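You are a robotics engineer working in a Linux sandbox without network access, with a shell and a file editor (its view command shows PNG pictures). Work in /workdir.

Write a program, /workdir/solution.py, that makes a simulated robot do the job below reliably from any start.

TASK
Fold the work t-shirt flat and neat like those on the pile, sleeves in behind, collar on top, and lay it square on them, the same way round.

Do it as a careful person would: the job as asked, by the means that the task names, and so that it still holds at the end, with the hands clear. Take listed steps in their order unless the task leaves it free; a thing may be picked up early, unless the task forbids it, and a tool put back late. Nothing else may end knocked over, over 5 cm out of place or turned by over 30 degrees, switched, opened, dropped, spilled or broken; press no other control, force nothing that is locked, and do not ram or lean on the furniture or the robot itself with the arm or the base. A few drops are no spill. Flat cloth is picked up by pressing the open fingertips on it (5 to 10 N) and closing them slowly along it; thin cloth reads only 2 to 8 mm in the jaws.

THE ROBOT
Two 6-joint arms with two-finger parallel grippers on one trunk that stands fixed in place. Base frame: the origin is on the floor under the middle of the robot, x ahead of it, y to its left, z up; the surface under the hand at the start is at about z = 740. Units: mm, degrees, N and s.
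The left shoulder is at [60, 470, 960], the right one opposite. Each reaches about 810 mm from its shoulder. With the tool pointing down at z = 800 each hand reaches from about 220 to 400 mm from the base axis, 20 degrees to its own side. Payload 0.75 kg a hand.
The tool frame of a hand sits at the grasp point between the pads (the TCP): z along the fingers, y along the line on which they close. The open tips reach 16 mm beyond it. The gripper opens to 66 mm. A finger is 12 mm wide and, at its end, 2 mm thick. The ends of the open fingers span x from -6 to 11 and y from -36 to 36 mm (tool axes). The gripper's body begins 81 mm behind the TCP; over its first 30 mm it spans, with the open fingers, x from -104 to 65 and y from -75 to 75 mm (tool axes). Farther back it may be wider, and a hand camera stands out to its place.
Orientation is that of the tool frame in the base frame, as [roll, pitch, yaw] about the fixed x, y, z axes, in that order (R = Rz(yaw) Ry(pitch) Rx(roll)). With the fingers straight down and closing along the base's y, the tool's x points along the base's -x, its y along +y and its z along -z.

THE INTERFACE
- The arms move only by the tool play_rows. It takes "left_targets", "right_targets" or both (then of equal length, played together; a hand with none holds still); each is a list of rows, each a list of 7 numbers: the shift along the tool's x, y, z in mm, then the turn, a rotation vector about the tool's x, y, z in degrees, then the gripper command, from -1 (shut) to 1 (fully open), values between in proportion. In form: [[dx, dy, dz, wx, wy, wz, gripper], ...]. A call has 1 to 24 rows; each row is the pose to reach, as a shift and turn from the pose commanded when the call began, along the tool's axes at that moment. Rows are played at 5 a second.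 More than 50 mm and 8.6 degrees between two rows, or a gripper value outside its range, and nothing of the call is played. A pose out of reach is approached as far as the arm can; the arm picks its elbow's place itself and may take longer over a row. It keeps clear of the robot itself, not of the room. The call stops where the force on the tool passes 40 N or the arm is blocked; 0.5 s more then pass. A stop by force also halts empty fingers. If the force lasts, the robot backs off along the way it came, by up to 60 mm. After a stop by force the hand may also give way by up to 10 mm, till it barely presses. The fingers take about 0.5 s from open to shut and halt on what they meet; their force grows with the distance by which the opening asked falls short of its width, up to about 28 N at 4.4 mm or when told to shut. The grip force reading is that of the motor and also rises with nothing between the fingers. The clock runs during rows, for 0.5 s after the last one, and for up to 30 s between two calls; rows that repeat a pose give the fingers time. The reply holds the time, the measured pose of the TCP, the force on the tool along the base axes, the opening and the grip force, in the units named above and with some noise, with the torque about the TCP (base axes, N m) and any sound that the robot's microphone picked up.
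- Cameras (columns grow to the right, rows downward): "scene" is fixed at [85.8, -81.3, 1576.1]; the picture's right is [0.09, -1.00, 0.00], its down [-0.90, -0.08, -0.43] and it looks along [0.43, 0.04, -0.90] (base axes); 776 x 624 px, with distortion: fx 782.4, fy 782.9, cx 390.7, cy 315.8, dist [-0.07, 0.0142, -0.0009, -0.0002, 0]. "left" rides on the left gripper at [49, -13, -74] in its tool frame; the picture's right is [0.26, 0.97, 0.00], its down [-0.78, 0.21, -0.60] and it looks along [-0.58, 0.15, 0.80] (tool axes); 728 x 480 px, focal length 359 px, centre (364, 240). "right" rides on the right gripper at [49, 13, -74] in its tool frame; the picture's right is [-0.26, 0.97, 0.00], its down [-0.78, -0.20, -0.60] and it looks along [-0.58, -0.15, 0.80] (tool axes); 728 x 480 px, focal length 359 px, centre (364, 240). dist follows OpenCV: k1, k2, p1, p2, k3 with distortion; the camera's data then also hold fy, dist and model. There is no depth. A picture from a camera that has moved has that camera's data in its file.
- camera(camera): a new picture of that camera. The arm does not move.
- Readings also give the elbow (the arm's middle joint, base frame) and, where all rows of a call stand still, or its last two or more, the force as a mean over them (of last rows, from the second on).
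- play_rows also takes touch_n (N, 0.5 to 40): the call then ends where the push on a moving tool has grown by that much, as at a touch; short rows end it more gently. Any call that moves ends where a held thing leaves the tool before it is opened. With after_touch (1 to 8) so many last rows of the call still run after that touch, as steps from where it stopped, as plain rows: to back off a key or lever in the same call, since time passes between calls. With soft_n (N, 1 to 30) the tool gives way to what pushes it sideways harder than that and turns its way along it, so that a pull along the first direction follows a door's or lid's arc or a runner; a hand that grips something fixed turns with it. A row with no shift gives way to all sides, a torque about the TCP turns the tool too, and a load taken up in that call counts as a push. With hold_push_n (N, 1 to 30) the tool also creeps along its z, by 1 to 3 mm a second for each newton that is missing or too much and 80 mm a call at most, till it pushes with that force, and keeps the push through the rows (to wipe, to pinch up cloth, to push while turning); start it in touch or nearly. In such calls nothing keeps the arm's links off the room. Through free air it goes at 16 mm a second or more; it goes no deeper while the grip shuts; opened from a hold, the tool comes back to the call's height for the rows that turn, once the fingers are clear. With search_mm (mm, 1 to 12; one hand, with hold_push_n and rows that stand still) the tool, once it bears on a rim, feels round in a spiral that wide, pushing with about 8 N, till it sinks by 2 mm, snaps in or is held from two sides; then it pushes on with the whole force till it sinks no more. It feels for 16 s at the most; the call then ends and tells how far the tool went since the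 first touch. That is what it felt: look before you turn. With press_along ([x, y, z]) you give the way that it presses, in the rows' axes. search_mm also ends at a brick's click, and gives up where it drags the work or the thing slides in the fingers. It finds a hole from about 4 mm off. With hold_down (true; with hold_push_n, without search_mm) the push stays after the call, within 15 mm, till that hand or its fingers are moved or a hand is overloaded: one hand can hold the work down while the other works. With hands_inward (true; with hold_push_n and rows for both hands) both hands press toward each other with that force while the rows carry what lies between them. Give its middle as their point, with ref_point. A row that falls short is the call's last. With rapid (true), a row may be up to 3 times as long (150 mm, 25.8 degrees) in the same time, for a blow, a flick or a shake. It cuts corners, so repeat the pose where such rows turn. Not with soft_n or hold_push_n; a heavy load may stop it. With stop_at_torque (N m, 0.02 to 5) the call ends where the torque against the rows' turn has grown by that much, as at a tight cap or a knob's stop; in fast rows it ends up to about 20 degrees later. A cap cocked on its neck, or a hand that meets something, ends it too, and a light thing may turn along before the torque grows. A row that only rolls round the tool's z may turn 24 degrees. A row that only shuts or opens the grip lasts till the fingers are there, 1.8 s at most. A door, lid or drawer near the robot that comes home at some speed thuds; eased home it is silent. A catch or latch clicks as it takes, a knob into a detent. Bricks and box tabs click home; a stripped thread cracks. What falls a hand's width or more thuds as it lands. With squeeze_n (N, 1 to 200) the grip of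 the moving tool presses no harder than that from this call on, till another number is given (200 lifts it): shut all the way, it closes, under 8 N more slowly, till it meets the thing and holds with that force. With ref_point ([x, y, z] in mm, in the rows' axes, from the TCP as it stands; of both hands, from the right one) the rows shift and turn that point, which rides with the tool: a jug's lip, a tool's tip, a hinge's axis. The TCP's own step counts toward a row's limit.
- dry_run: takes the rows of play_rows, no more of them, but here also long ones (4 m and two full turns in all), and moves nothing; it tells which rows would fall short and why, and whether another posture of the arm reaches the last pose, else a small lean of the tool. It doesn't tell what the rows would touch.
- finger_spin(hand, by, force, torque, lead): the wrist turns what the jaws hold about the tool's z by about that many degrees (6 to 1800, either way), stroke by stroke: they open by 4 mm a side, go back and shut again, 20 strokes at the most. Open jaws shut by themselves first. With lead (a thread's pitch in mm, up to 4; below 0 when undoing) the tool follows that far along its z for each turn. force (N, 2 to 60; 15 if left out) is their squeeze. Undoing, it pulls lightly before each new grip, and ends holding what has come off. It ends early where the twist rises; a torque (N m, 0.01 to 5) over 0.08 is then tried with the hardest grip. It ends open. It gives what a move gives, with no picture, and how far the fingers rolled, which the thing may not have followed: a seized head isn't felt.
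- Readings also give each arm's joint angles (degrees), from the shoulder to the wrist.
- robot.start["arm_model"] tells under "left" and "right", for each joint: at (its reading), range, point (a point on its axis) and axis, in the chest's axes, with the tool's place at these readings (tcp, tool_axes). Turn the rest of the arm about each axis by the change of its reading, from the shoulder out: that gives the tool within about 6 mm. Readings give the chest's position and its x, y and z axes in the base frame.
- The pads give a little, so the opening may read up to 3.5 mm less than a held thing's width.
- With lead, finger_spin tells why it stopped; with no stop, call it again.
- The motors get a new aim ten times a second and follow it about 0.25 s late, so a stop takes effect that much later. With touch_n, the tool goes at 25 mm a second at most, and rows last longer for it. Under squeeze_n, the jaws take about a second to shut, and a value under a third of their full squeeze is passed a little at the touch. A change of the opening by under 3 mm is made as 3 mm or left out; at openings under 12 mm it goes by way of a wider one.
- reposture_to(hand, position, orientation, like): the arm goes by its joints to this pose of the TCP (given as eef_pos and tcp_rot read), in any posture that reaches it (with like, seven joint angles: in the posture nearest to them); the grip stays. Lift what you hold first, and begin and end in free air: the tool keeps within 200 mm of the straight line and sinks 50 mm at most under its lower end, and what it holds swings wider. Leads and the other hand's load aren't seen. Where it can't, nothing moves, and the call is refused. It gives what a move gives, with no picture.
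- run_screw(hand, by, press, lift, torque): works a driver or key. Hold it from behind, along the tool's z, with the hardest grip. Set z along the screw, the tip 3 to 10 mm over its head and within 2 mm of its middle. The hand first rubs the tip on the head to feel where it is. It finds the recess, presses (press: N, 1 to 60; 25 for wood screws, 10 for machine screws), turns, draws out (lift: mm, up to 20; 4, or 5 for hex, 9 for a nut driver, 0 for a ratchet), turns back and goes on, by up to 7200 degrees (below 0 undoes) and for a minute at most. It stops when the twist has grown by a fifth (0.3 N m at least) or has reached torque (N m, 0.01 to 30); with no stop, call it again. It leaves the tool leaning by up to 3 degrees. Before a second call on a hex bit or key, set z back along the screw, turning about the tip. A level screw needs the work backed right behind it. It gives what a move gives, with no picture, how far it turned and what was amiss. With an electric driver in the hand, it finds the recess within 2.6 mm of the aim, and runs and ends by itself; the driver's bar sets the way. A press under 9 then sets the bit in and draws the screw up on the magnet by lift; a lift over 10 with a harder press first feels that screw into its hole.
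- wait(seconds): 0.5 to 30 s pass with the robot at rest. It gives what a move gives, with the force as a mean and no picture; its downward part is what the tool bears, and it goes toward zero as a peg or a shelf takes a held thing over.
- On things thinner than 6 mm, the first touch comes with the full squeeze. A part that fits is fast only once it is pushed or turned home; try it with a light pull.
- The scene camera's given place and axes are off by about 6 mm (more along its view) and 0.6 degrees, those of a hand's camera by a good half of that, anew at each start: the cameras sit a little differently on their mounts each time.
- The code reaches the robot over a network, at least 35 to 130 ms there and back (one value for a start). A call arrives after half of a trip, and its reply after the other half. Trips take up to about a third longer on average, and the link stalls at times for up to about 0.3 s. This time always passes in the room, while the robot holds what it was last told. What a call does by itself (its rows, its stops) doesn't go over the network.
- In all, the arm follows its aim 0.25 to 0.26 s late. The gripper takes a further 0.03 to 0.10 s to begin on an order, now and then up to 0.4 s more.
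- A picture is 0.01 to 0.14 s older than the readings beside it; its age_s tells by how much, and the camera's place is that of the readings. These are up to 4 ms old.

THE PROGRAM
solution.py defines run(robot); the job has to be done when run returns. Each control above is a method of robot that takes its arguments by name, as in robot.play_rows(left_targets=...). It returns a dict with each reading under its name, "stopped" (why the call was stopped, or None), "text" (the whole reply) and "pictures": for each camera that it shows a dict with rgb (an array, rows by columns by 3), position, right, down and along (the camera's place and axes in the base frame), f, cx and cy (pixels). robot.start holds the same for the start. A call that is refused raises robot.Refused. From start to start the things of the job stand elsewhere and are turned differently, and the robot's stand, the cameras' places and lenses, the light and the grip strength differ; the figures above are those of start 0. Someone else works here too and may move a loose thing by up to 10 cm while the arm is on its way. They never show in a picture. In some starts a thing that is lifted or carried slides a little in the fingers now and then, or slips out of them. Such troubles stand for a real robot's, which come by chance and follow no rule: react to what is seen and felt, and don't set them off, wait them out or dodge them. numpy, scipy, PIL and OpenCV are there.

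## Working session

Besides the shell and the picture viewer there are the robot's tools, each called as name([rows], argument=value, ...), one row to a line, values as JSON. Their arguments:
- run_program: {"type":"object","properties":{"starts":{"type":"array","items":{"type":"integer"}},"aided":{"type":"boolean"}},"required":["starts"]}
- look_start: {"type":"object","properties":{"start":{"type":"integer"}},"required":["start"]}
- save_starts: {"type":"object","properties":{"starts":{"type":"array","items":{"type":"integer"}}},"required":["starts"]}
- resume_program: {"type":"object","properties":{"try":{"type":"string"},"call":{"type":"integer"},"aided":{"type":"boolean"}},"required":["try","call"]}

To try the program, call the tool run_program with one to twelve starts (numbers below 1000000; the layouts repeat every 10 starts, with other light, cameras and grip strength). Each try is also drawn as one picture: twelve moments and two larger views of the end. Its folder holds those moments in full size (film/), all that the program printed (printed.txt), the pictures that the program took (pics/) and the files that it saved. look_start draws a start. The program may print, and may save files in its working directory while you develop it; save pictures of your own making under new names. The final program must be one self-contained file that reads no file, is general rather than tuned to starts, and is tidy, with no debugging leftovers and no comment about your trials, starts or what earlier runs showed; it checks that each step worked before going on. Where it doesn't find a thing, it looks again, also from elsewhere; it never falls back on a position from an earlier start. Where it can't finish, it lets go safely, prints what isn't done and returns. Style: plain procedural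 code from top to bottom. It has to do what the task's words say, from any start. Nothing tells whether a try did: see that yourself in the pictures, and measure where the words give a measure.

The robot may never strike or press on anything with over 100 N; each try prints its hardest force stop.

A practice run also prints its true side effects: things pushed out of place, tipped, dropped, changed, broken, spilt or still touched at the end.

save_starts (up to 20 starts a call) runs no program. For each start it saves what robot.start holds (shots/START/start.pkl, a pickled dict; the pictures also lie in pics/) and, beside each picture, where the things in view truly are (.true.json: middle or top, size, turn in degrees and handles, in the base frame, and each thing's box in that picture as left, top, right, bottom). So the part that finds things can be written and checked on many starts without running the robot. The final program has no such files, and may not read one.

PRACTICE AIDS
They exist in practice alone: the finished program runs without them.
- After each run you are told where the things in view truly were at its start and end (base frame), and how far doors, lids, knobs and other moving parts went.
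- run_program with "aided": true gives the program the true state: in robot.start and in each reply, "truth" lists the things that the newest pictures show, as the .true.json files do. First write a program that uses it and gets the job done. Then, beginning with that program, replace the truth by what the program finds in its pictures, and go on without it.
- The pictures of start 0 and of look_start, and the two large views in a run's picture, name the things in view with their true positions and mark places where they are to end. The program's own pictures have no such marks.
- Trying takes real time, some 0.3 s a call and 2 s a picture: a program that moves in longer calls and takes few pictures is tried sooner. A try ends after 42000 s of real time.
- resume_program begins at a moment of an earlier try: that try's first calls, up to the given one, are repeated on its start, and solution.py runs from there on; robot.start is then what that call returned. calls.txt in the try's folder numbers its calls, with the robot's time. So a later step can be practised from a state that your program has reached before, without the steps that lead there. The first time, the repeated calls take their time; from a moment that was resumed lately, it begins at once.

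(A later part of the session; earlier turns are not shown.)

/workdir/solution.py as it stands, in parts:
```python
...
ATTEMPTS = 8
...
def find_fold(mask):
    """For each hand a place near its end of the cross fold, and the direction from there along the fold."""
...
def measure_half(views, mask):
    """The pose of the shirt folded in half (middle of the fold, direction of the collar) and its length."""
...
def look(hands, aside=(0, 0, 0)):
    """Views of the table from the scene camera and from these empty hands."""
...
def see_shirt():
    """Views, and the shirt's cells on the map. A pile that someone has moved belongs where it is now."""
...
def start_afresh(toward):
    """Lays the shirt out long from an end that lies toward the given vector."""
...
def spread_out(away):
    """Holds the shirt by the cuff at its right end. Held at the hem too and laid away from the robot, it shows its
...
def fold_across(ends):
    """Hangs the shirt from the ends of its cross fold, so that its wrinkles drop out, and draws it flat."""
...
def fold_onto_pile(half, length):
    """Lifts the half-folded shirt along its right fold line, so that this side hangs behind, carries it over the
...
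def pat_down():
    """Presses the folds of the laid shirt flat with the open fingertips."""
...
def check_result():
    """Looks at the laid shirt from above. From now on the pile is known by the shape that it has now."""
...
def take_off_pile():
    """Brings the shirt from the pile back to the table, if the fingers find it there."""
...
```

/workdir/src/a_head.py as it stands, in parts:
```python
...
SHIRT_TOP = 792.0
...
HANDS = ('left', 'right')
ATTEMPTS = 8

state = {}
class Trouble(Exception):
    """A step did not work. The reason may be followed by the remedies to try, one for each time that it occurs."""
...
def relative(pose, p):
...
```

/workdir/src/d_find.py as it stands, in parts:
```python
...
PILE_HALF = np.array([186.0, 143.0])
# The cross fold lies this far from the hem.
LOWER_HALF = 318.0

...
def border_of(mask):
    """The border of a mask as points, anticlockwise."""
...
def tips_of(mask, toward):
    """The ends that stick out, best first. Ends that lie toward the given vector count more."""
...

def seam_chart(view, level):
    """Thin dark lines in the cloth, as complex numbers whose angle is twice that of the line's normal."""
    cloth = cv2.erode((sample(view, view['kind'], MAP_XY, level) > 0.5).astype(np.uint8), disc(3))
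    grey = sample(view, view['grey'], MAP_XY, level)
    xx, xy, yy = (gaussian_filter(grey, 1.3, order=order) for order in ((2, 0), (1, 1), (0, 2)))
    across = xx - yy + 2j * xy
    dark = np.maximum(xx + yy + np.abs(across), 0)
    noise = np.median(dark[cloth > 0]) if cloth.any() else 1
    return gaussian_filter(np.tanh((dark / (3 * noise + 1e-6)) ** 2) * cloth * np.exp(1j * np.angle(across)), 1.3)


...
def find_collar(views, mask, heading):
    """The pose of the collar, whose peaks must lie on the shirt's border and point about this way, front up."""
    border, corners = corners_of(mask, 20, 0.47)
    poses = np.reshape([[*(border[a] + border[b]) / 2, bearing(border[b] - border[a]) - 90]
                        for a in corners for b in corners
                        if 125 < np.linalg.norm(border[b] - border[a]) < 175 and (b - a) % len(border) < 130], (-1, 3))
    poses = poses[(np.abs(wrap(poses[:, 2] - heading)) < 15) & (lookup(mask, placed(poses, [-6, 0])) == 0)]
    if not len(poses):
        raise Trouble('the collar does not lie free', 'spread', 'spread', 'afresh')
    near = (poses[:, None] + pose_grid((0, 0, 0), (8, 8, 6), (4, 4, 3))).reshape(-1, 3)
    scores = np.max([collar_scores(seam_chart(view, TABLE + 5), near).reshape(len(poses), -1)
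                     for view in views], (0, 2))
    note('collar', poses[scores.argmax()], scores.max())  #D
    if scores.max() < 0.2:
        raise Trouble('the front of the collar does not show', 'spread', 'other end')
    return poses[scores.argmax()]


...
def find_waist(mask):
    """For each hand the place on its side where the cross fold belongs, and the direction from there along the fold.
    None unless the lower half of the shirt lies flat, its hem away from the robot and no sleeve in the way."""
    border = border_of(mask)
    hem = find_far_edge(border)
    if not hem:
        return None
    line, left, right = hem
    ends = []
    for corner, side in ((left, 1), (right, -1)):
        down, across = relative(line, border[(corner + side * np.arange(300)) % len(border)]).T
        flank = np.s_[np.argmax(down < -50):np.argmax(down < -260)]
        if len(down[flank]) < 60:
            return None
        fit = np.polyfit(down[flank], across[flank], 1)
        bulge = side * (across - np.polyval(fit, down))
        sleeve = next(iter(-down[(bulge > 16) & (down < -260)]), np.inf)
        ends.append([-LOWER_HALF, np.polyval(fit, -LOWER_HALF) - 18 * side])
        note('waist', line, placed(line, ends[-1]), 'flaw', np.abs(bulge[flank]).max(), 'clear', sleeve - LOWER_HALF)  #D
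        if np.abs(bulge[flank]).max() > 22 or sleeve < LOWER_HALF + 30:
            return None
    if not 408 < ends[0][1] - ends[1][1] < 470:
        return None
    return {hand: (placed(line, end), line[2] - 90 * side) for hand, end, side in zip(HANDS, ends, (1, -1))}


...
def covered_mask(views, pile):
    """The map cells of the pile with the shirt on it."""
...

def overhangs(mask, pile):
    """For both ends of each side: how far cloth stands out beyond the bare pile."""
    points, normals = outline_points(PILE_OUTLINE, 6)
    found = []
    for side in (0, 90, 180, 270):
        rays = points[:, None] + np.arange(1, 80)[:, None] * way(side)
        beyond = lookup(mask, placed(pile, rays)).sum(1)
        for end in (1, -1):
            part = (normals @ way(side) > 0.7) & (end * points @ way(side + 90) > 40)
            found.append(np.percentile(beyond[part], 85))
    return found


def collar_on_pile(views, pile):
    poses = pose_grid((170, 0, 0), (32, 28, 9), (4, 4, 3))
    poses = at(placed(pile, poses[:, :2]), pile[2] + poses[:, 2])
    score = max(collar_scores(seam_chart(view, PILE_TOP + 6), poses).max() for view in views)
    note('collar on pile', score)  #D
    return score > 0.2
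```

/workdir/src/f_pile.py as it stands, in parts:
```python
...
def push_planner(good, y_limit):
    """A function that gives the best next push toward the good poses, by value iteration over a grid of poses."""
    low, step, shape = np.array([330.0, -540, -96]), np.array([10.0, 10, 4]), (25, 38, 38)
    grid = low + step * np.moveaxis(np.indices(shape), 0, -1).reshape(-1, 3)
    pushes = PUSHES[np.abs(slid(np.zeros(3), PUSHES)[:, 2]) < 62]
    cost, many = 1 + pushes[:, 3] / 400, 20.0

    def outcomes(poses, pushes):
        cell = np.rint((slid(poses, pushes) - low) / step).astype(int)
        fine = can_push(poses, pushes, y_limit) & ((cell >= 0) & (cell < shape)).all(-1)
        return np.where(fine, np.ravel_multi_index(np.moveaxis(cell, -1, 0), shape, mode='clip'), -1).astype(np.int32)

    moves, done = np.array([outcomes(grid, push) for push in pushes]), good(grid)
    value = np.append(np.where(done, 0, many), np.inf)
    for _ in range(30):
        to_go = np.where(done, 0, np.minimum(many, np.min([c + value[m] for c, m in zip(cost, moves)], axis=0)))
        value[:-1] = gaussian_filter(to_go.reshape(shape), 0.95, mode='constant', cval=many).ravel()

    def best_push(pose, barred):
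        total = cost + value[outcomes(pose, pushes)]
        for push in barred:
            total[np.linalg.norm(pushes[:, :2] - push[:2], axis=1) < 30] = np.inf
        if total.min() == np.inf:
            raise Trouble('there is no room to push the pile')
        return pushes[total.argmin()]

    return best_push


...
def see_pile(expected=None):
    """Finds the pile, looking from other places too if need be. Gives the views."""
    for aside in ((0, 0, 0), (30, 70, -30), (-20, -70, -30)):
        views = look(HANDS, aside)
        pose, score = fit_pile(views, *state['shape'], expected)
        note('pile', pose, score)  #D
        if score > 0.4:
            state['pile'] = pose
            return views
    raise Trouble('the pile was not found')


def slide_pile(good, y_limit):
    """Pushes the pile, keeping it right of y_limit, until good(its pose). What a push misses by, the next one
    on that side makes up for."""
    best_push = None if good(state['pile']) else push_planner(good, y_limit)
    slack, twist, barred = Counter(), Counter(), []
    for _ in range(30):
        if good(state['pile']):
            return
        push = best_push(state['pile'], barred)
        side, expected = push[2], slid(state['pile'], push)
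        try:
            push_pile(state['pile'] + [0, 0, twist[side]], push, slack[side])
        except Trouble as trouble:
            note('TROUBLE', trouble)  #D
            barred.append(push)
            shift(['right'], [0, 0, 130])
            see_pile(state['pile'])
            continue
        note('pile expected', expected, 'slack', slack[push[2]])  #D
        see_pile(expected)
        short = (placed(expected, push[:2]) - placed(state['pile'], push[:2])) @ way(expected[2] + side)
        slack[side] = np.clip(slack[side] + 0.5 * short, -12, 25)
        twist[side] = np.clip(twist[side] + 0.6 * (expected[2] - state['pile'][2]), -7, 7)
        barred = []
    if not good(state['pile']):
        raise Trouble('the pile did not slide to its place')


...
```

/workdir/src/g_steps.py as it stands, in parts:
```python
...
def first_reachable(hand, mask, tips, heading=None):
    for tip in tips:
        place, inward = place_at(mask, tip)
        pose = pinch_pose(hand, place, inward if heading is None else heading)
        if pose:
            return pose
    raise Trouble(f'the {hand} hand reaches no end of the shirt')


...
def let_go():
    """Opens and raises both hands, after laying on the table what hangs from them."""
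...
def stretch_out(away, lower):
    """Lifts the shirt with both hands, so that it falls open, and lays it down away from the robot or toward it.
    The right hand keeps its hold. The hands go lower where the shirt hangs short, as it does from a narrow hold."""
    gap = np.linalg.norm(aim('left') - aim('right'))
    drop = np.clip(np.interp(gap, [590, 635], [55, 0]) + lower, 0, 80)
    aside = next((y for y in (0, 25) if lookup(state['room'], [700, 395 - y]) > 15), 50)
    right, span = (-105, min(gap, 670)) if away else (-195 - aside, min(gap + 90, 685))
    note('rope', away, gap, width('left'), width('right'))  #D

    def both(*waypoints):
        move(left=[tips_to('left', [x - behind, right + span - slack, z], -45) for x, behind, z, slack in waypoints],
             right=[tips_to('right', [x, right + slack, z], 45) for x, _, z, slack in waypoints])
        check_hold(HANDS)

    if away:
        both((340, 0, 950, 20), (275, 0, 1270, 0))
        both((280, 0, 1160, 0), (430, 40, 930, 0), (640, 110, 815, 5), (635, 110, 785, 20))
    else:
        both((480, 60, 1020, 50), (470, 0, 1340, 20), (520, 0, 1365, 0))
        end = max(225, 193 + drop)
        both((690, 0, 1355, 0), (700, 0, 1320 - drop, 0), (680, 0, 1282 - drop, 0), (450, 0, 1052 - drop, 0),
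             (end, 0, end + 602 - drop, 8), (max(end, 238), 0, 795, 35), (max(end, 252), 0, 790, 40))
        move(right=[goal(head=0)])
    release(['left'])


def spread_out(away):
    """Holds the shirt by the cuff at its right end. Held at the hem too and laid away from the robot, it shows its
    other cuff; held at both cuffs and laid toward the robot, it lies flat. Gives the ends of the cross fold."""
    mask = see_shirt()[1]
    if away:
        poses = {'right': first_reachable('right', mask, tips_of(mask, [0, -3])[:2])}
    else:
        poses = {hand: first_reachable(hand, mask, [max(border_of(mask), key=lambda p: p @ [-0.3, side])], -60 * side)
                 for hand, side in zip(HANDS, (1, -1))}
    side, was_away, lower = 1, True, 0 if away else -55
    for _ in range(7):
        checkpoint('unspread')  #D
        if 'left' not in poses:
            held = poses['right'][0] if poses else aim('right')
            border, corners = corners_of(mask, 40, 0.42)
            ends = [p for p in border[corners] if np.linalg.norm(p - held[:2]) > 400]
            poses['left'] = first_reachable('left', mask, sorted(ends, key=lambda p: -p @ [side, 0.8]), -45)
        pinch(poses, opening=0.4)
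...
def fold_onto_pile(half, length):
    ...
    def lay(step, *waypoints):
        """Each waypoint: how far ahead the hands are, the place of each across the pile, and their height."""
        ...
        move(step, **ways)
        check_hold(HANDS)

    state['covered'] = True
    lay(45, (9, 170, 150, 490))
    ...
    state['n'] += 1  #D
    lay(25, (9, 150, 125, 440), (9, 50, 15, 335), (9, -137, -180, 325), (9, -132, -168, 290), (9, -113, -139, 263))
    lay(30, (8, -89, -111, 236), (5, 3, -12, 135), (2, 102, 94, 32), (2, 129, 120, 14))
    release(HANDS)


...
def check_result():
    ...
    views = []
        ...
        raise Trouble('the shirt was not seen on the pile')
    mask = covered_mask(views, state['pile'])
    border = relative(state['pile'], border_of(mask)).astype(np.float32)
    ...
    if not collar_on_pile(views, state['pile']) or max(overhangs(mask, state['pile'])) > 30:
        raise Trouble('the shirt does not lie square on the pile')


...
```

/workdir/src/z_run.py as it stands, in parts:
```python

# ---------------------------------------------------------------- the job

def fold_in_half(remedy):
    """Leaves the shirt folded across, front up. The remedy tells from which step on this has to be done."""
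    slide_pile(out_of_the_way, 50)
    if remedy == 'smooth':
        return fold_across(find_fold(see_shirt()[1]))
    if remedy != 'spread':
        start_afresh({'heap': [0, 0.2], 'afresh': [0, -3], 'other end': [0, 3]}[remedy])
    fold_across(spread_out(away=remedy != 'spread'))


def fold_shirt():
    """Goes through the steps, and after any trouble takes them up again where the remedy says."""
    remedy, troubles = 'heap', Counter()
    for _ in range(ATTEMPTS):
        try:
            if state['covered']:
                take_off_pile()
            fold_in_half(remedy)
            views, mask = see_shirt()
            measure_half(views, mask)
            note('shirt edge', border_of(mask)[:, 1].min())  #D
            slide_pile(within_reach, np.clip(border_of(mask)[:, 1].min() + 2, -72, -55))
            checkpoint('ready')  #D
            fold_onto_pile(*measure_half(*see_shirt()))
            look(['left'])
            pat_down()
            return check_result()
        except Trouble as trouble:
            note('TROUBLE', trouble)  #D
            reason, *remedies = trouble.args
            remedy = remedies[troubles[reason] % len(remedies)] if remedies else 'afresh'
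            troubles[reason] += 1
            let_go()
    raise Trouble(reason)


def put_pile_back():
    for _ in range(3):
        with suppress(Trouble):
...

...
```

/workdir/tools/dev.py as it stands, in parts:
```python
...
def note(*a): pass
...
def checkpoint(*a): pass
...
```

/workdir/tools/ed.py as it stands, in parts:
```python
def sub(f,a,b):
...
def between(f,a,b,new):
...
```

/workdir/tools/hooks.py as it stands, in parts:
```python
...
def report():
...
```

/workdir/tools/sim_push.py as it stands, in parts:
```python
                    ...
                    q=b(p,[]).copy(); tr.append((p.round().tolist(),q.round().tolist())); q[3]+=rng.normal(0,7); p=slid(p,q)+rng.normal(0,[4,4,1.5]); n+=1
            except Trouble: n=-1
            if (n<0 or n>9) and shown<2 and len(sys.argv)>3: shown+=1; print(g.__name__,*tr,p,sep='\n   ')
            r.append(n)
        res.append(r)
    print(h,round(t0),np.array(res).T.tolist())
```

View /workdir/pics/m.png

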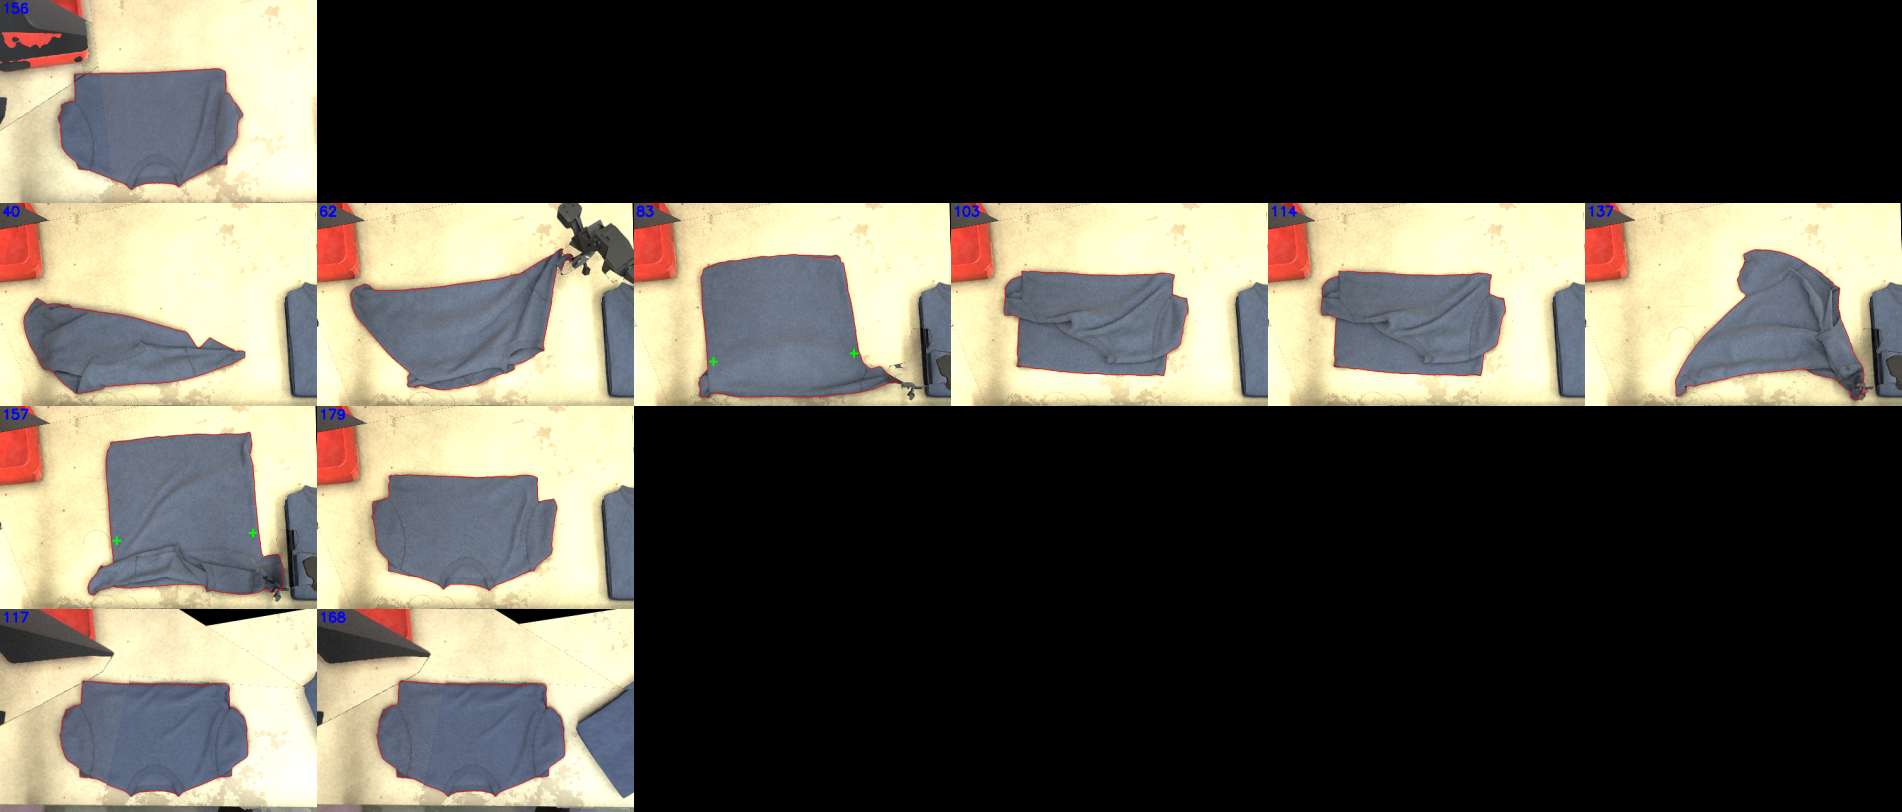

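```bash
cd /workdir && cp -r src src_v6 && python3 - <<'E'
exec(open('/workdir/tools/ed.py').read())
sub('a_head.py','ATTEMPTS = 8','ATTEMPTS = 12')
sub('d_find.py','LOWER_HALF = 318.0','LOWER_HALF = 315.0')
sub('d_find.py','sleeve < LOWER_HALF + 30','sleeve < LOWER_HALF + 36')
sub('d_find.py',"raise Trouble('the front of the collar does not show', 'spread', 'other end')","raise Trouble('the front of the collar does not show', 'other end')")
between('d_find.py','def overhangs(mask, pile):','def collar_on_pile','')
between('g_steps.py',"    mask = covered_mask(views, state['pile'])","        raise Trouble('the shirt does not lie square on the pile')",'''    border = relative(state['pile'], border_of(covered_mask(views, state['pile']))).astype(np.float32)
    state['shape'] = cv2.approxPolyDP(border, 3, True)[:, 0].astype(float), SHIRT_TOP
    note('VERDICT', border.min(0), border.max(0), np.ptp(border, axis=0)); report(); checkpoint('seen')  #D
    if not collar_on_pile(views, state['pile']) or (np.abs(border) > PILE_HALF + 28).any():
''')
sub('g_steps.py',"(9, -137, -180, 325), (9, -132, -168, 290), (9, -113, -139, 263))","(9, -134, -174, 325), (9, -129, -163, 290), (9, -111, -136, 263))")
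sub('g_steps.py',"lay(30, (8, -89, -111, 236), (5, 3, -12, 135), (2, 102, 94, 32), (2, 129, 120, 14))","lay(30, (8, -88, -109, 236), (6, 2, -12, 135), (3, 99, 93, 32), (3, 125, 118, 14))")
sub('g_steps.py',"raise Trouble(f'the {hand} hand reaches no end of the shirt')","raise Trouble(f'the {hand} hand reaches no end of the shirt', 'afresh', 'other end')")
between('g_steps.py',"    if away:\n        poses = {'right'","    side, was_away, lower",'''    if np.ptp(border_of(mask)[:, 1]) < (580 if away else 480):
        raise Trouble('the shirt does not lie at full length', 'other end')
    if away:
        poses = {'right': first_reachable('right', mask, tips_of(mask, [0, -3])[:2])}
    else:
        poses = {hand: first_reachable(hand, mask, [find_cuff(mask, side)], -60 * side)
                 for hand, side in zip(HANDS, (1, -1))}
''')
sub('d_find.py','def seam_chart(view, level):','''def find_cuff(mask, side):
    """The near end of the sleeve that sticks out on this side (1 left, -1 right) of the half-folded shirt."""
    border = border_of(mask)
    outer = border[side * border[:, 1] > (side * border[:, 1]).max() - 25]
    return outer[np.argmax(outer @ [-0.3, side])]


def seam_chart(view, level):''')
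sub('g_steps.py',"""        except Trouble as trouble:
            note('TROUBLE', trouble)  #D
            let_go()
    raise Trouble('the shirt could not be picked up')""","""        except Trouble:
            note('TROUBLE', _tb.format_exc(0))  #D
            let_go()
    raise Trouble('the shirt could not be picked up')""")
sub('f_pile.py',"""        except Trouble as trouble:
            note('TROUBLE', trouble)  #D""","""        except Trouble:
            note('TROUBLE', _tb.format_exc(0))  #D""")
sub('f_pile.py',"""    low, step, shape = np.array([330.0, -540, -96]), np.array([10.0, 10, 4]), (25, 38, 38)
""","""    step = np.array([10.0, 10, 4])
    known = np.array([[390, -480, -72], [510, -230, 28], state['home'], state['pile']]) / step
    low, shape = (known.min(0) - 6) * step, tuple(np.rint(np.ptp(known, axis=0)).astype(int) + 13)
""")
E
cat tools/sim_push.py; sed -n '/^def spread_out/,/^def fold_across/p' src/g_steps.py
```

```text
exec(open('/workdir/tools/dev.py').read())
MANY=float(os.environ.get('MANY',20));SIG=float(os.environ.get('SIG',.8));rng=np.random.default_rng(1)
homes=[(501,-427,21),(399,-268,10),(399,-308,16),(491,-438,-12),(452,-245,10),(385,-465,3),(403,-433,-8),(405,-367,-13),(411,-416,12),(455,-424,-10)]
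for h in [homes[int(a)] for a in sys.argv[1].split(',')]:
    t0=time.time()
    state['home']=np.array(h,float)-[float(sys.argv[2]),0,0]; P=[(g,push_planner(g,y)) for g,y in ((out_of_the_way,50),(within_reach,float(os.environ.get("YL",-70))),(back_home,150))]
    t0=time.time()-t0; res=[]; shown=0
    for t in range(16):
        p=state['home'].copy(); r=[]
        for g,b in P:
            n=0; tr=[]
            try:
                while not g(p) and n<16:
                    q=b(p,[]).copy(); tr.append((p.round().tolist(),q.round().tolist())); q[3]+=rng.normal(0,7); p=slid(p,q)+rng.normal(0,[4,4,1.5]); n+=1
            except Trouble: n=-1
            if (n<0 or n>9) and shown<2 and len(sys.argv)>3: shown+=1; print(g.__name__,*tr,p,sep='\n   ')
            r.append(n)
        res.append(r)
    print(h,round(t0),np.array(res).T.tolist())
def spread_out(away):
    """Holds the shirt by the cuff at its right end. Held at the hem too and laid away from the robot, it shows its
    other cuff; held at both cuffs and laid toward the robot, it lies flat. Gives the ends of the cross fold."""
    mask = see_shirt()[1]
    if np.ptp(border_of(mask)[:, 1]) < (580 if away else 480):
        raise Trouble('the shirt does not lie at full length', 'other end')
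    if away:
        poses = {'right': first_reachable('right', mask, tips_of(mask, [0, -3])[:2])}
    else:
        poses = {hand: first_reachable(hand, mask, [find_cuff(mask, side)], -60 * side)
                 for hand, side in zip(HANDS, (1, -1))}
    side, was_away, lower = 1, True, 0 if away else -55
    for _ in range(7):
        checkpoint('unspread')  #D
        if 'left' not in poses:
            held = poses['right'][0] if poses else aim('right')
            border, corners = corners_of(mask, 40, 0.42)
            ends = [p for p in border[corners] if np.linalg.norm(p - held[:2]) > 400]
            poses['left'] = first_reachable('left', mask, sorted(ends, key=lambda p: -p @ [side, 0.8]), -45)
        pinch(poses, opening=0.4)
        stretch_out(away, lower)
        mask = see_shirt()[1]
        waist = not away and find_waist(mask)
        if waist:
            release(['right'])
            return waist
        hem = not away and find_far_edge(border_of(mask))
        if not away:
            lower = 30 if hem and placed(hem[0], [0, 160])[0] < 660 and lower >= 0 else 0
        poses, side = {}, -1 if away else 1
        away, was_away = bool(hem) or not (away or was_away), away
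    raise Trouble('the shirt did not fall open', 'other end')


# ---------------------------------------------------------------- folding

def fold_across(ends):
```

```bash
cd /workdir && sed -i 's/(455,-424,-10)\]/(455,-424,-10),(540,-520,24),(375,-200,-20),(380,-530,-22),(530,-220,25),(372,-350,0)]/' tools/sim_push.py && (timeout 550 python3 tools/sim_push.py 0,1,4,5,10 0 > /tmp/a.txt & timeout 550 python3 tools/sim_push.py 11,12,13,14,6 0 > /tmp/b.txt; wait; cat /tmp/a.txt /tmp/b.txt)
```

```text
Traceback (most recent call last):
  File "/workdir/tools/sim_push.py", line 6, in <module>
    state['home']=np.array(h,float)-[float(sys.argv[2]),0,0]; P=[(g,push_planner(g,y)) for g,y in ((out_of_the_way,50),(within_reach,float(os.environ.get("YL",-70))),(back_home,150))]
                                                                    ~~~~~~~~~~~~^^^^^
  File "/workdir/src/f_pile.py", line 46, in push_planner
    known = np.array([[390, -480, -72], [510, -230, 28], state['home'], state['pile']]) / step
                                                                        ~~~~~^^^^^^^^
KeyError: 'pile'
Traceback (most recent call last):
  File "/workdir/tools/sim_push.py", line 6, in <module>
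    state['home']=np.array(h,float)-[float(sys.argv[2]),0,0]; P=[(g,push_planner(g,y)) for g,y in ((out_of_the_way,50),(within_reach,float(os.environ.get("YL",-70))),(back_home,150))]
                                                                    ~~~~~~~~~~~~^^^^^
  File "/workdir/src/f_pile.py", line 46, in push_planner
    known = np.array([[390, -480, -72], [510, -230, 28], state['home'], state['pile']]) / step
                                                                        ~~~~~^^^^^^^^
KeyError: 'pile'
```

```bash
cd /workdir && sed -i "s/state\['home'\]=np.array/state['pile']=state['home']=np.array/" tools/sim_push.py && (timeout 550 python3 tools/sim_push.py 0,1,4,5,10 0 > /tmp/a.txt & timeout 550 python3 tools/sim_push.py 11,12,13,14,6 0 > /tmp/b.txt; wait; cat /tmp/a.txt /tmp/b.txt)
```

```text
(501, -427, 21) 37 [[0, 0, 0, 0, 0, 0, 0, 0, 0, 0, 0, 0, 0, 0, 0, 0], [4, 4, 4, 4, 6, 4, 4, 4, 4, 4, 4, 4, 4, 4, 4, 4], [3, 2, 4, 4, 3, 3, 3, 2, 2, 3, 3, 2, 3, 3, 2, 3]]
(399, -268, 10) 36 [[1, 1, 1, 1, 1, 1, 1, 1, 1, 1, 1, 1, 1, 1, 1, 1], [3, 4, 2, 4, 4, 3, 6, 4, 4, 2, 4, 5, 4, 16, 4, 2], [2, 3, 2, 3, 3, 3, 4, 3, 3, 2, 4, 4, 4, 7, 2, 2]]
(452, -245, 10) 33 [[1, 1, 2, 1, 1, 1, 1, 1, 1, 1, 1, 1, 1, 1, 1, 1], [5, 2, 3, 2, 4, 3, 3, 4, 3, 16, 3, 4, 4, 3, 2, 2], [2, 3, 3, 2, 4, 3, 3, 2, 2, 16, 2, 2, 3, 2, 2, 2]]
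(385, -465, 3) 35 [[0, 0, 0, 0, 0, 0, 0, 0, 0, 0, 0, 0, 0, 0, 0, 0], [5, 3, 4, 5, 4, 4, 3, 3, 4, 4, 3, 3, 4, 3, 4, 3], [3, 2, 2, 3, 3, 1, 2, 2, 3, 2, 2, 3, 3, 2, 3, 4]]
(540, -520, 24) 44 [[0, 0, 0, 0, 0, 0, 0, 0, 0, 0, 0, 0, 0, 0, 0, 0], [4, 8, 4, 5, 4, 4, 4, 4, 4, 4, 4, 4, 4, 4, 5, 4], [2, 2, 2, 2, 2, 3, 3, 3, 2, 3, 2, 2, 2, 2, 2, 2]]
(375, -200, -20) 43 [[1, 1, 2, 2, 1, 1, 1, 1, 1, 1, 1, 1, 1, 2, 1, 1], [16, 16, -1, -1, -1, -1, 16, -1, -1, -1, -1, 16, 16, -1, 16, 16], [1, 3, -1, -1, -1, 8, 1, -1, -1, -1, -1, 2, -1, -1, 2, 1]]
(380, -530, -22) 43 [[0, 0, 0, 0, 0, 0, 0, 0, 0, 0, 0, 0, 0, 0, 0, 0], [2, 2, 2, 2, 2, 2, 2, 2, 2, 2, 2, 2, 2, 2, 2, 2], [2, 2, 2, 4, 2, 3, 2, 3, 4, 2, 3, 3, 3, 3, 3, 2]]
(530, -220, 25) 39 [[16, 16, 16, 16, 15, 16, 16, 16, 10, 16, 16, 16, 16, 12, 16, 16], [15, 16, 16, 16, 12, -1, 16, -1, -1, 16, 16, 16, -1, 16, 16, 16], [3, 2, 2, 2, 3, -1, 2, 1, -1, 2, 2, 1, -1, 3, 2, 2]]
(372, -350, 0) 39 [[0, 0, 0, 0, 0, 0, 0, 0, 0, 0, 0, 0, 0, 0, 0, 0], [16, 9, 7, 6, 10, 12, 8, 16, 16, 13, 12, 8, 12, 12, 14, 10], [2, 2, 4, 4, 5, 3, 6, 1, 1, 3, 2, 3, 4, 3, 2, 3]]
(403, -433, -8) 35 [[0, 0, 0, 0, 0, 0, 0, 0, 0, 0, 0, 0, 0, 0, 0, 0], [3, 2, 3, 3, 2, 3, 3, 4, 4, 3, 2, 3, 3, 2, 3, 3], [1, 1, 2, 2, 1, 2, 2, 3, 4, 4, 1, 2, 1, 2, 1, 3]]
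```

```bash
cd /workdir && nproc && sed -i 's/(372,-350,0)\]/(372,-350,0),(500,-245,20),(500,-250,-12),(490,-310,18),(410,-245,-13),(390,-260,0),(470,-260,21),(505,-340,5),(390,-350,2)]/' tools/sim_push.py && (timeout 550 python3 tools/sim_push.py 15,16,17,18,1 0 v > /tmp/a.txt & timeout 550 python3 tools/sim_push.py 19,20,21,22,4 0 v > /tmp/b.txt; wait; grep -h '^(' /tmp/a.txt /tmp/b.txt; grep -B19 '^(399' /tmp/a.txt | head -18;  grep -B19 '^(390, -260' /tmp/a.txt /tmp/b.txt -h | head -19)
```

```text
2
(500, -245, 20) 34 [[7, 5, 4, 4, 8, 5, 8, 3, 2, 5, 8, 5, 3, 5, 8, 7], [6, 15, 16, 16, 4, 7, 4, -1, 9, 7, 5, 6, 9, 9, 5, 7], [3, 2, 2, 2, 2, 2, 2, -1, 2, 2, 2, 2, 2, 3, 2, 2]]
(500, -250, -12) 36 [[1, 1, 1, 1, 1, 1, 1, 1, 1, 1, 1, 1, 1, 1, 1, 1], [9, 4, 8, 10, 5, 5, 5, 5, 9, 5, 7, 6, 7, 5, 5, 5], [1, 1, 1, 1, 1, 1, 1, 1, 1, 1, 1, 1, 2, 1, 1, 2]]
(490, -310, 18) 34 [[1, 1, 1, 1, 1, 1, 1, 1, 1, 1, 1, 1, 1, 1, 1, 1], [3, 9, 2, 14, 2, 4, 2, 10, 7, 2, 7, 8, 2, 11, 2, 8], [3, 2, 3, 3, 3, 2, 3, 3, 2, 3, 2, 3, 3, 2, 3, 3]]
(410, -245, -13) 33 [[1, 1, 1, 1, 1, 1, 1, 1, 1, 1, 1, 1, 1, 1, 1, 1], [10, 3, 5, 7, 8, 6, 7, 6, 9, 7, 5, 5, 5, 10, 7, 8], [5, 4, 3, 2, 2, 2, 3, 4, 3, 2, 3, 4, 2, 3, 3, 2]]
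(399, -268, 10) 35 [[1, 1, 1, 1, 1, 1, 1, 1, 1, 1, 1, 1, 1, 1, 1, 1], [5, 3, 4, 3, 4, 2, 2, 4, 4, 4, 4, 4, 4, 4, 4, 4], [4, 3, 2, 4, 3, 2, 2, 3, 3, 2, 3, 4, 2, 3, 2, 2]]
(390, -260, 0) 35 [[1, 1, 1, 1, 1, 1, 1, 1, 1, 1, 1, 1, 1, 1, 1, 1], [4, 5, 4, 5, 10, 8, 9, 10, 7, 10, 9, 5, 16, 9, 5, 7], [2, 5, 4, 3, 4, 3, 3, 4, 4, 3, 3, 3, 3, 4, 5, 2]]
(470, -260, 21) 36 [[2, 2, 3, 4, 2, 3, 5, 2, 2, 2, 2, 2, 2, 2, 2, 2], [3, 3, 5, 3, 3, 2, 3, 3, 3, 3, 2, 2, 2, 2, 4, 8], [3, 3, 3, 2, 4, 3, 3, 3, 2, 3, 3, 2, 3, 3, 2, 3]]
(505, -340, 5) 34 [[0, 0, 0, 0, 0, 0, 0, 0, 0, 0, 0, 0, 0, 0, 0, 0], [10, 5, 5, 4, 10, 8, 11, 12, 8, 8, 14, 8, 5, 6, 13, 6], [2, 4, 3, 2, 3, 3, 3, 3, 2, 3, 2, 2, 2, 3, 3, 7]]
(390, -350, 2) 34 [[0, 0, 0, 0, 0, 0, 0, 0, 0, 0, 0, 0, 0, 0, 0, 0], [5, 6, 4, 6, 15, 9, 5, 5, 4, 4, 7, 4, 5, 6, 3, 3], [2, 2, 3, 3, 2, 2, 2, 2, 2, 3, 2, 4, 3, 3, 3, 1]]
(452, -245, 10) 35 [[1, 1, 1, 1, 1, 1, 1, 1, 1, 1, 1, 1, 1, 1, 1, 1], [6, 3, 3, 2, 3, 2, 4, 3, 4, 3, 4, 3, 4, 2, 2, 2], [2, 2, 2, 2, 2, 2, 2, 3, 2, 2, 3, 2, 3, 3, 2, 2]]
   ([399.0, -384.0, -14.0], [-56.0, -143.0, 90.0, 95.0])
   ([434.0, -300.0, -33.0], [-186.0, 69.0, 0.0, 35.0])
   ([462.0, -313.0, -43.0], [-56.0, 143.0, -90.0, 20.0])
   ([446.0, -323.0, -37.0], [-186.0, 69.0, 0.0, 35.0])
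   ([472.0, -347.0, -45.0], [186.0, -69.0, 180.0, 35.0])
   [ 449.  -317.8  -56.3]
within_reach
   ([394.0, -365.0, 1.0], [-56.0, -143.0, 90.0, 35.0])
   ([393.0, -325.0, -10.0], [89.0, -143.0, 90.0, 35.0])
   ([392.0, -287.0, 3.0], [-89.0, 143.0, -90.0, 35.0])
   ([399.0, -323.0, 15.0], [123.0, 143.0, -90.0, 50.0])
   ([396.0, -357.0, -2.0], [123.0, 143.0, -90.0, 20.0])
   ([402.0, -370.0, -6.0], [123.0, 143.0, -90.0, 20.0])
   ([398.0, -390.0, -19.0], [-56.0, -143.0, 90.0, 95.0])
   ([443.0, -307.0, -40.0], [-186.0, 43.0, 0.0, 20.0])
   ([452.0, -314.0, -44.0], [-186.0, 43.0, 0.0, 20.0])
   ([469.0, -330.0, -47.0], [186.0, -0.0, 180.0, 35.0])
   [ 440.5 -300.5  -43.9]
   ([396.0, -312.0, -15.0], [123.0, -143.0, 90.0, 35.0])
   ([403.0, -264.0, 4.0], [-56.0, 143.0, -90.0, 50.0])
   ([410.0, -310.0, 14.0], [123.0, 143.0, -90.0, 70.0])
   ([407.0, -385.0, -18.0], [-56.0, -143.0, 90.0, 70.0])
   ([430.0, -323.0, -30.0], [-186.0, 94.0, 0.0, 50.0])
   ([472.0, -361.0, -45.0], [186.0, -69.0, 180.0, 50.0])
   [ 433.1 -319.4  -59.6]
within_reach
   ([389.0, -350.0, 0.0], [56.0, 143.0, -90.0, 35.0])
   ([390.0, -389.0, -6.0], [56.0, 143.0, -90.0, 20.0])
   ([385.0, -405.0, -9.0], [-26.0, -143.0, 90.0, 50.0])
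   ([393.0, -373.0, -11.0], [-56.0, -143.0, 90.0, 70.0])
   ([412.0, -311.0, -27.0], [-89.0, 143.0, -90.0, 50.0])
   ([393.0, -360.0, -10.0], [-0.0, 143.0, -90.0, 20.0])
   ([394.0, -372.0, -10.0], [-0.0, 143.0, -90.0, 20.0])
   ([384.0, -392.0, -10.0], [-56.0, -143.0, 90.0, 95.0])
   ([426.0, -310.0, -31.0], [-186.0, 94.0, 0.0, 50.0])
   ([461.0, -342.0, -47.0], [186.0, -94.0, 180.0, 35.0])
   [ 441.8 -312.   -61.7]
```

```bash
cd /workdir && python3 - <<'E'
exec(open('/workdir/tools/ed.py').read())
sub('f_pile.py',"raise Trouble('there is no room to push the pile')","raise Trouble('there is no room to push the pile', 'again')")
sub('f_pile.py',"raise Trouble('the pile did not slide to its place')","raise Trouble('the pile did not slide to its place', 'again')")
sub('f_pile.py',"raise Trouble('the pile was not found')","raise Trouble('the pile was not found', 'again', 'afresh')")
between('z_run.py','# ------','def put_pile_back','''# ---------------------------------------------------------------- the job
# A remedy names the step from which the work is taken up:
#   'heap', 'afresh', 'other end': lay the shirt out long, from the end that lies in the direction below
#   'spread': lift the half-folded shirt by its cuffs and lay it flat
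#   'smooth': lift it by its cross fold and draw it flat
#   'again': the same as before

END_TO_TAKE = {'heap': [0, 0.2], 'afresh': [0, -3], 'other end': [0, 3]}


def fold_in_half(remedy):
    """Leaves the shirt folded across, front up. Gives how far it extends toward the pile."""
    slide_pile(out_of_the_way, 50)
    if remedy in END_TO_TAKE:
        start_afresh(END_TO_TAKE[remedy])
    fold_across(find_fold(see_shirt()[1]) if remedy == 'smooth' else spread_out(away=remedy != 'spread'))
    views, mask = see_shirt()
    measure_half(views, mask)
    return border_of(mask)[:, 1].min()


def fold_shirt():
    """Goes through the steps, and after any trouble takes them up again where the remedy says."""
    remedy, troubles = 'heap', Counter()
    for _ in range(ATTEMPTS):
        try:
            if state['covered']:
                take_off_pile()
            sleeve = fold_in_half(remedy)
            remedy = 'smooth'
            slide_pile(within_reach, np.clip(sleeve + 2, -72, -55))
            checkpoint('ready')  #D
            fold_onto_pile(*measure_half(*see_shirt()))
            look(['left'])
            pat_down()
            return check_result()
        except Trouble as trouble:
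            note('TROUBLE', trouble)  #D
            reason, *remedies = trouble.args
            chosen = remedies[troubles[reason] % len(remedies)] if remedies else 'afresh'
            remedy = remedy if chosen == 'again' else chosen
            troubles[reason] += 1
            let_go()
    raise Trouble(reason)


''')
E
python3 tools/mk.py dev && python3 tools/t_mock.py 050_start49 | tail -2 | cut -c1-150; sed -i 's/^ATTEMPTS = 12/ATTEMPTS = 3/' solution.py; timeout 500 python3 tools/mock.py 050_start49 | grep -E "TROUBLE|not |Error" | head -20; python3 tools/mk.py final; python3 tools/lint.py; awk 'length>120{print FILENAME": "FNR": "length}' solution.py; sed -n '/^def see_shirt/,$p' solution.py
```

```text
PAT -125 -118 None

The shirt is not folded on the pile: the shirt does not lie at full length.
TROUBLE ('the shirt does not lie at full length', 'other end')
TROUBLE ('the shirt does not lie at full length', 'other end')
TROUBLE ('the shirt does not lie at full length', 'other end')
unused run
def see_shirt():
    """Views, and the shirt's cells on the map. A pile that someone has moved belongs where it is now."""
    before = state['pile']
    views = look(['left']) if holds('right') else see_pile(before)
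    if np.linalg.norm(state['pile'][:2] - before[:2]) > 30:
        state['home'] = state['home'] + state['pile'] - before
    move(rapid=True, left=[goal([390, 470, 1290], 165, 30), goal(), goal()])
    views += filter(None, [take_view('left')])
    state['room'] = room_chart(views)
    return views, shirt_mask(views, state['pile'])


def first_reachable(hand, mask, tips, heading=None):
    for tip in tips:
        place, inward = place_at(mask, tip)
        pose = pinch_pose(hand, place, inward if heading is None else heading)
        if pose:
            return pose
    raise Trouble(f'the {hand} hand reaches no end of the shirt', 'afresh', 'other end')


def lay_out_long(hand):
    """Hangs the shirt from this hand and lays it along the table's front, the held end to the right."""
    p, beside_pile = aim(hand), edge(state['pile'], 90) + 70
    if hand == 'left':
        hang = [goal([380, np.clip(p[1], 150, 480), 1250], -30, 0), goal([335, 640, 1480], -30)]
        lay = [goal([330, 620, 1430]), goal([320, max(-40, beside_pile), 790], -60, 0)]
    else:
        hang = [goal([380, max(70, beside_pile + 110), 1280], 60, 0)]
        lay = [goal([370, max(60, beside_pile + 110), 1120]), goal([320, max(-90, beside_pile), 790], 90, 0)]
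    move(**{hand: [goal(at(p[:2], max(p[2], 930))), *hang]})
    check_hold([hand])
    state.update(covered=False, shape=(PILE_OUTLINE, PILE_TOP))
    move(**{hand: lay})
    release([hand])


def park(hand):
    release([hand])
    move(**{hand: [goal(SHOULDER[hand] + [300, 0, 140], lean=0)]})


def let_go():
    """Opens and raises both hands, after laying on the table what hangs from them."""
    for hand in sorted(HANDS, key=holds):
        hangs = list(filter(holds, HANDS)) == [hand] and aim(hand)[2] > 900
        for step in (lay_out_long, park) if hangs else (park,):
            with suppress(Trouble):
                step(hand)


def start_afresh(toward):
    """Lays the shirt out long from an end that lies toward the given vector."""
    for _ in range(4):
        try:
            mask = see_shirt()[1]
            pose = pinch_pose('left', *place_at(mask, tips_of(mask, toward)[0]))
            if pose:
                pinch({'left': pose})
                return lay_out_long('left')
            toward = [0, -3]
            pinch({'right': first_reachable('right', mask, tips_of(mask, toward))})
            lay_out_long('right')
        except Trouble:
            let_go()
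    raise Trouble('the shirt could not be picked up')


def stretch_out(away, lower):
    """Lifts the shirt with both hands, so that it falls open, and lays it down away from the robot or toward it.
    The right hand keeps its hold. The hands go lower where the shirt hangs short, as it does from a narrow hold."""
    gap = np.linalg.norm(aim('left') - aim('right'))
    drop = np.clip(np.interp(gap, [590, 635], [55, 0]) + lower, 0, 80)
    aside = next((y for y in (0, 25) if lookup(state['room'], [700, 395 - y]) > 15), 50)
    right, span = (-105, min(gap, 670)) if away else (-195 - aside, min(gap + 90, 685))

    def both(*waypoints):
        move(left=[tips_to('left', [x - behind, right + span - slack, z], -45) for x, behind, z, slack in waypoints],
             right=[tips_to('right', [x, right + slack, z], 45) for x, _, z, slack in waypoints])
        check_hold(HANDS)

    if away:
        both((340, 0, 950, 20), (275, 0, 1270, 0))
        both((280, 0, 1160, 0), (430, 40, 930, 0), (640, 110, 815, 5), (635, 110, 785, 20))
    else:
        both((480, 60, 1020, 50), (470, 0, 1340, 20), (520, 0, 1365, 0))
        end = max(225, 193 + drop)
        both((690, 0, 1355, 0), (700, 0, 1320 - drop, 0), (680, 0, 1282 - drop, 0), (450, 0, 1052 - drop, 0),
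             (end, 0, end + 602 - drop, 8), (max(end, 238), 0, 795, 35), (max(end, 252), 0, 790, 40))
        move(right=[goal(head=0)])
    release(['left'])


def spread_out(away):
    """Holds the shirt by the cuff at its right end. Held at the hem too and laid away from the robot, it shows its
    other cuff; held at both cuffs and laid toward the robot, it lies flat. Gives the ends of the cross fold."""
    mask = see_shirt()[1]
    if np.ptp(border_of(mask)[:, 1]) < (580 if away else 480):
        raise Trouble('the shirt does not lie at full length', 'other end')
    if away:
        poses = {'right': first_reachable('right', mask, tips_of(mask, [0, -3])[:2])}
    else:
        poses = {hand: first_reachable(hand, mask, [find_cuff(mask, side)], -60 * side)
                 for hand, side in zip(HANDS, (1, -1))}
    side, was_away, lower = 1, True, 0 if away else -55
    for _ in range(7):
        if 'left' not in poses:
            held = poses['right'][0] if poses else aim('right')
            border, corners = corners_of(mask, 40, 0.42)
            ends = [p for p in border[corners] if np.linalg.norm(p - held[:2]) > 400]
            poses['left'] = first_reachable('left', mask, sorted(ends, key=lambda p: -p @ [side, 0.8]), -45)
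        pinch(poses, opening=0.4)
        stretch_out(away, lower)
        mask = see_shirt()[1]
        waist = not away and find_waist(mask)
        if waist:
            release(['right'])
            return waist
        hem = not away and find_far_edge(border_of(mask))
        if not away:
            lower = 30 if hem and placed(hem[0], [0, 160])[0] < 660 and lower >= 0 else 0
        poses, side = {}, -1 if away else 1
        away, was_away = bool(hem) or not (away or was_away), away
    raise Trouble('the shirt did not fall open', 'other end')


# ---------------------------------------------------------------- folding

def fold_across(ends):
    """Hangs the shirt from the ends of its cross fold, so that its wrinkles drop out, and draws it flat."""
    poses = {hand: pinch_pose(hand, *ends[hand]) for hand in HANDS}
    if not all(poses.values()):
        raise Trouble('the fold is out of reach', 'spread', 'afresh')
    gathered = sum(18 * abs(np.sin(np.radians(poses[hand][1] - ends[hand][1]))) for hand in HANDS)
    half_span = (np.linalg.norm(ends['left'][0] - ends['right'][0]) - gathered + 8) / 2

    def both(*waypoints):
        ways = {}
        for hand, side in zip(HANDS, (1, -1)):
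            head = poses[hand][1] - ends[hand][1] - 90 * side
            ways[hand] = [tips_to(hand, [x, 228 + side * half_span, z], head) for x, z in waypoints]
        move(**ways)
        check_hold(HANDS)

    pinch(poses, opening=0.7)
    both((200 + aim('left')[0] / 2, 950), (330, 1160), (203, 1155))
    both((200, 1120), (213, 1055), (390, 990), (592, 758))
    release(HANDS)


def take_fold_line(half, grips):
    """Pinches all layers on the right fold line, this far from the cross fold."""
    poses = {hand: pinch_pose(hand, placed(half, [grips[hand], 143]), half[2] - 190, slant=21) for hand in HANDS}
    if not all(poses.values()):
        raise Trouble('the fold line is out of reach', 'smooth', 'spread')
    pinch(poses, lift=18)
    if width('right') < 4.3:
        raise Trouble('the right hand does not get all layers', 'smooth', 'spread')


def fold_onto_pile(half, length):
    """Lifts the half-folded shirt along its right fold line, so that this side hangs behind, carries it over the
    pile and lays it down in a U, which turns the left side under."""
    pile = state['pile']
    head = pile[2] + 170
    for v, z in ((70, 1010), (125, 960)):
        move(rapid=z > 1000, **{hand: [goal(at(placed(pile, [u, v]), z), head, 0), goal()]
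                                for hand, u in zip(HANDS, (-170, 110))})
    errors = {hand: (reading_error(hand)[0] + measured(hand) - aim(hand)) * [1, 1, 0] for hand in HANDS}
    move(rapid=True, left=[goal([480, 200, 1050], 0, 0)], right=[goal([400, -250, 1050], 30, 0)])

    grips = {'left': 18, 'right': max(262, length - 104)}
    take_fold_line(half, grips)
    ends = {'left': grips['left'] - length / 2 - 1, 'right': grips['right'] - length / 2 + 7}
    half_span = (ends['right'] - ends['left']) / 2
    middle = (aim('left') + aim('right'))[:2] / 2
    shift(HANDS, [0, 0, 60])
    swing = [(0, middle + [0, 60], 1000), (20, (450, 130), 1200), (55, (480, 60), 1270), (90, (500, -50), 1280)]
    move(**{hand: [goal(at(centre + side * half_span * way(turn), z), turn - 10, 21 * way(-10))
                   for turn, centre, z in swing] for hand, side in zip(HANDS, (1, -1))})
    check_hold(HANDS)

    def lay(step, *waypoints):
        """Each waypoint: how far ahead the hands are, the place of each across the pile, and their height."""
        ways = {hand: [] for hand in HANDS}
        for ahead, *places, z in waypoints:
            along = np.sqrt(4 * half_span ** 2 - (places[0] - places[1]) ** 2)
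            for hand, u, v in zip(HANDS, (0, along), places):
                xy = placed(pile, [ends['left'] + ahead + u, v])
                ways[hand].append(tips_to(hand, at(xy, PILE_TOP + z) - errors[hand], head))
        move(step, **ways)
        check_hold(HANDS)

    state['covered'] = True
    lay(45, (9, 170, 150, 490))
    state['robot'].wait(seconds=1)
    lay(25, (9, 150, 125, 440), (9, 50, 15, 335), (9, -134, -174, 325), (9, -129, -163, 290), (9, -111, -136, 263))
    lay(30, (8, -88, -109, 236), (6, 2, -12, 135), (3, 99, 93, 32), (3, 125, 118, 14))
    release(HANDS)


def pat_down():
    """Presses the folds of the laid shirt flat with the open fingertips."""
    places = [(-150, -95, 0), (-150, 95, 0), (-130, 118, 90), (80, 112, 90), (-40, -115, 90), (-125, -118, 90)]
    for u, v, turn in places:
        xy = placed(state['pile'], [u, v])
        heading = state['pile'][2] + turn
        pose = pinch_pose('right', xy, heading, PILE_TOP + 9)
        if pose:
            p, head, lean = pose
            move(right=[goal(p + [0, 0, 80], head, lean, 0.6), goal(p + [0, 0, 15]), goal(p), goal(p + [0, 0, 1]),
                        goal(p + [0, 0, 80])])


def check_result():
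    """Looks at the laid shirt from above. From now on the pile is known by the shape that it has now."""
    views = []
    for aside in ((-10, 100, 0), (0, 0, 0), (30, 70, -30), (-20, 40, -30)):
        if len(views) < 2:
            views += look(['right'], aside)[1:]
    if not views:
        raise Trouble('the shirt was not seen on the pile')
    border = relative(state['pile'], border_of(covered_mask(views, state['pile']))).astype(np.float32)
    state['shape'] = cv2.approxPolyDP(border, 3, True)[:, 0].astype(float), SHIRT_TOP
    if not collar_on_pile(views, state['pile']) or (np.abs(border) > PILE_HALF + 28).any():
        raise Trouble('the shirt does not lie square on the pile')


def take_off_pile():
    """Brings the shirt from the pile back to the table, if the fingers find it there."""
    for place in ((-140, 100), (120, 100), (0, 0), (120, -90), (-120, -90)):
        for hand in HANDS:
            xy = placed(state['pile'], place)
            pose = pinch_pose(hand, xy, azimuth(hand, xy), SHIRT_TOP)
            if pose and state['covered']:
                with suppress(Trouble):
                    pinch({hand: pose}, opening=0.4)
                    lay_out_long(hand)
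                let_go()
    state.update(covered=False, shape=(PILE_OUTLINE, PILE_TOP))


# ---------------------------------------------------------------- the job
# A remedy names the step from which the work is taken up:
#   'heap', 'afresh', 'other end': lay the shirt out long, from the end that lies in the direction below
#   'spread': lift the half-folded shirt by its cuffs and lay it flat
#   'smooth': lift it by its cross fold and draw it flat
#   'again': the same as before

END_TO_TAKE = {'heap': [0, 0.2], 'afresh': [0, -3], 'other end': [0, 3]}


def fold_in_half(remedy):
    """Leaves the shirt folded across, front up. Gives how far it extends toward the pile."""
    slide_pile(out_of_the_way, 50)
    if remedy in END_TO_TAKE:
        start_afresh(END_TO_TAKE[remedy])
    fold_across(find_fold(see_shirt()[1]) if remedy == 'smooth' else spread_out(away=remedy != 'spread'))
    views, mask = see_shirt()
    measure_half(views, mask)
    return border_of(mask)[:, 1].min()


def fold_shirt():
    """Goes through the steps, and after any trouble takes them up again where the remedy says."""
    remedy, troubles = 'heap', Counter()
    for _ in range(ATTEMPTS):
        try:
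            if state['covered']:
                take_off_pile()
            sleeve = fold_in_half(remedy)
            remedy = 'smooth'
            slide_pile(within_reach, np.clip(sleeve + 2, -72, -55))
            fold_onto_pile(*measure_half(*see_shirt()))
            look(['left'])
            pat_down()
            return check_result()
        except Trouble as trouble:
            reason, *remedies = trouble.args
            chosen = remedies[troubles[reason] % len(remedies)] if remedies else 'afresh'
            remedy = remedy if chosen == 'again' else chosen
            troubles[reason] += 1
            let_go()
    raise Trouble(reason)


def put_pile_back():
    for _ in range(3):
        with suppress(Trouble):
            return slide_pile(back_home, 150)
        let_go()
        see_pile(state['pile'])
    slide_pile(back_home, 150)


def begin(robot):
    state.clear()
    state.update(robot=robot, reply=robot.start, grain=np.zeros(MAP_XY.shape[:2], np.float32),
                 change={hand: np.zeros(6) for hand in HANDS}, shape=(PILE_OUTLINE, PILE_TOP), covered=False)
    for hand in HANDS:
        adopt_reading(hand, 1)


def run(robot):
    begin(robot)
    try:
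        see_pile()
    except Trouble as trouble:
        print(f'The shirt is not folded: {trouble.args[0]}.')
        return
    state['home'] = state['pile']
    for step, undone in ((fold_shirt, 'The shirt is not folded on the pile'),
                         (put_pile_back, 'The pile is not in its place')):
        try:
            step()
        except Trouble as trouble:
            print(f'{undone}: {trouble.args[0]}.')
            let_go()
```

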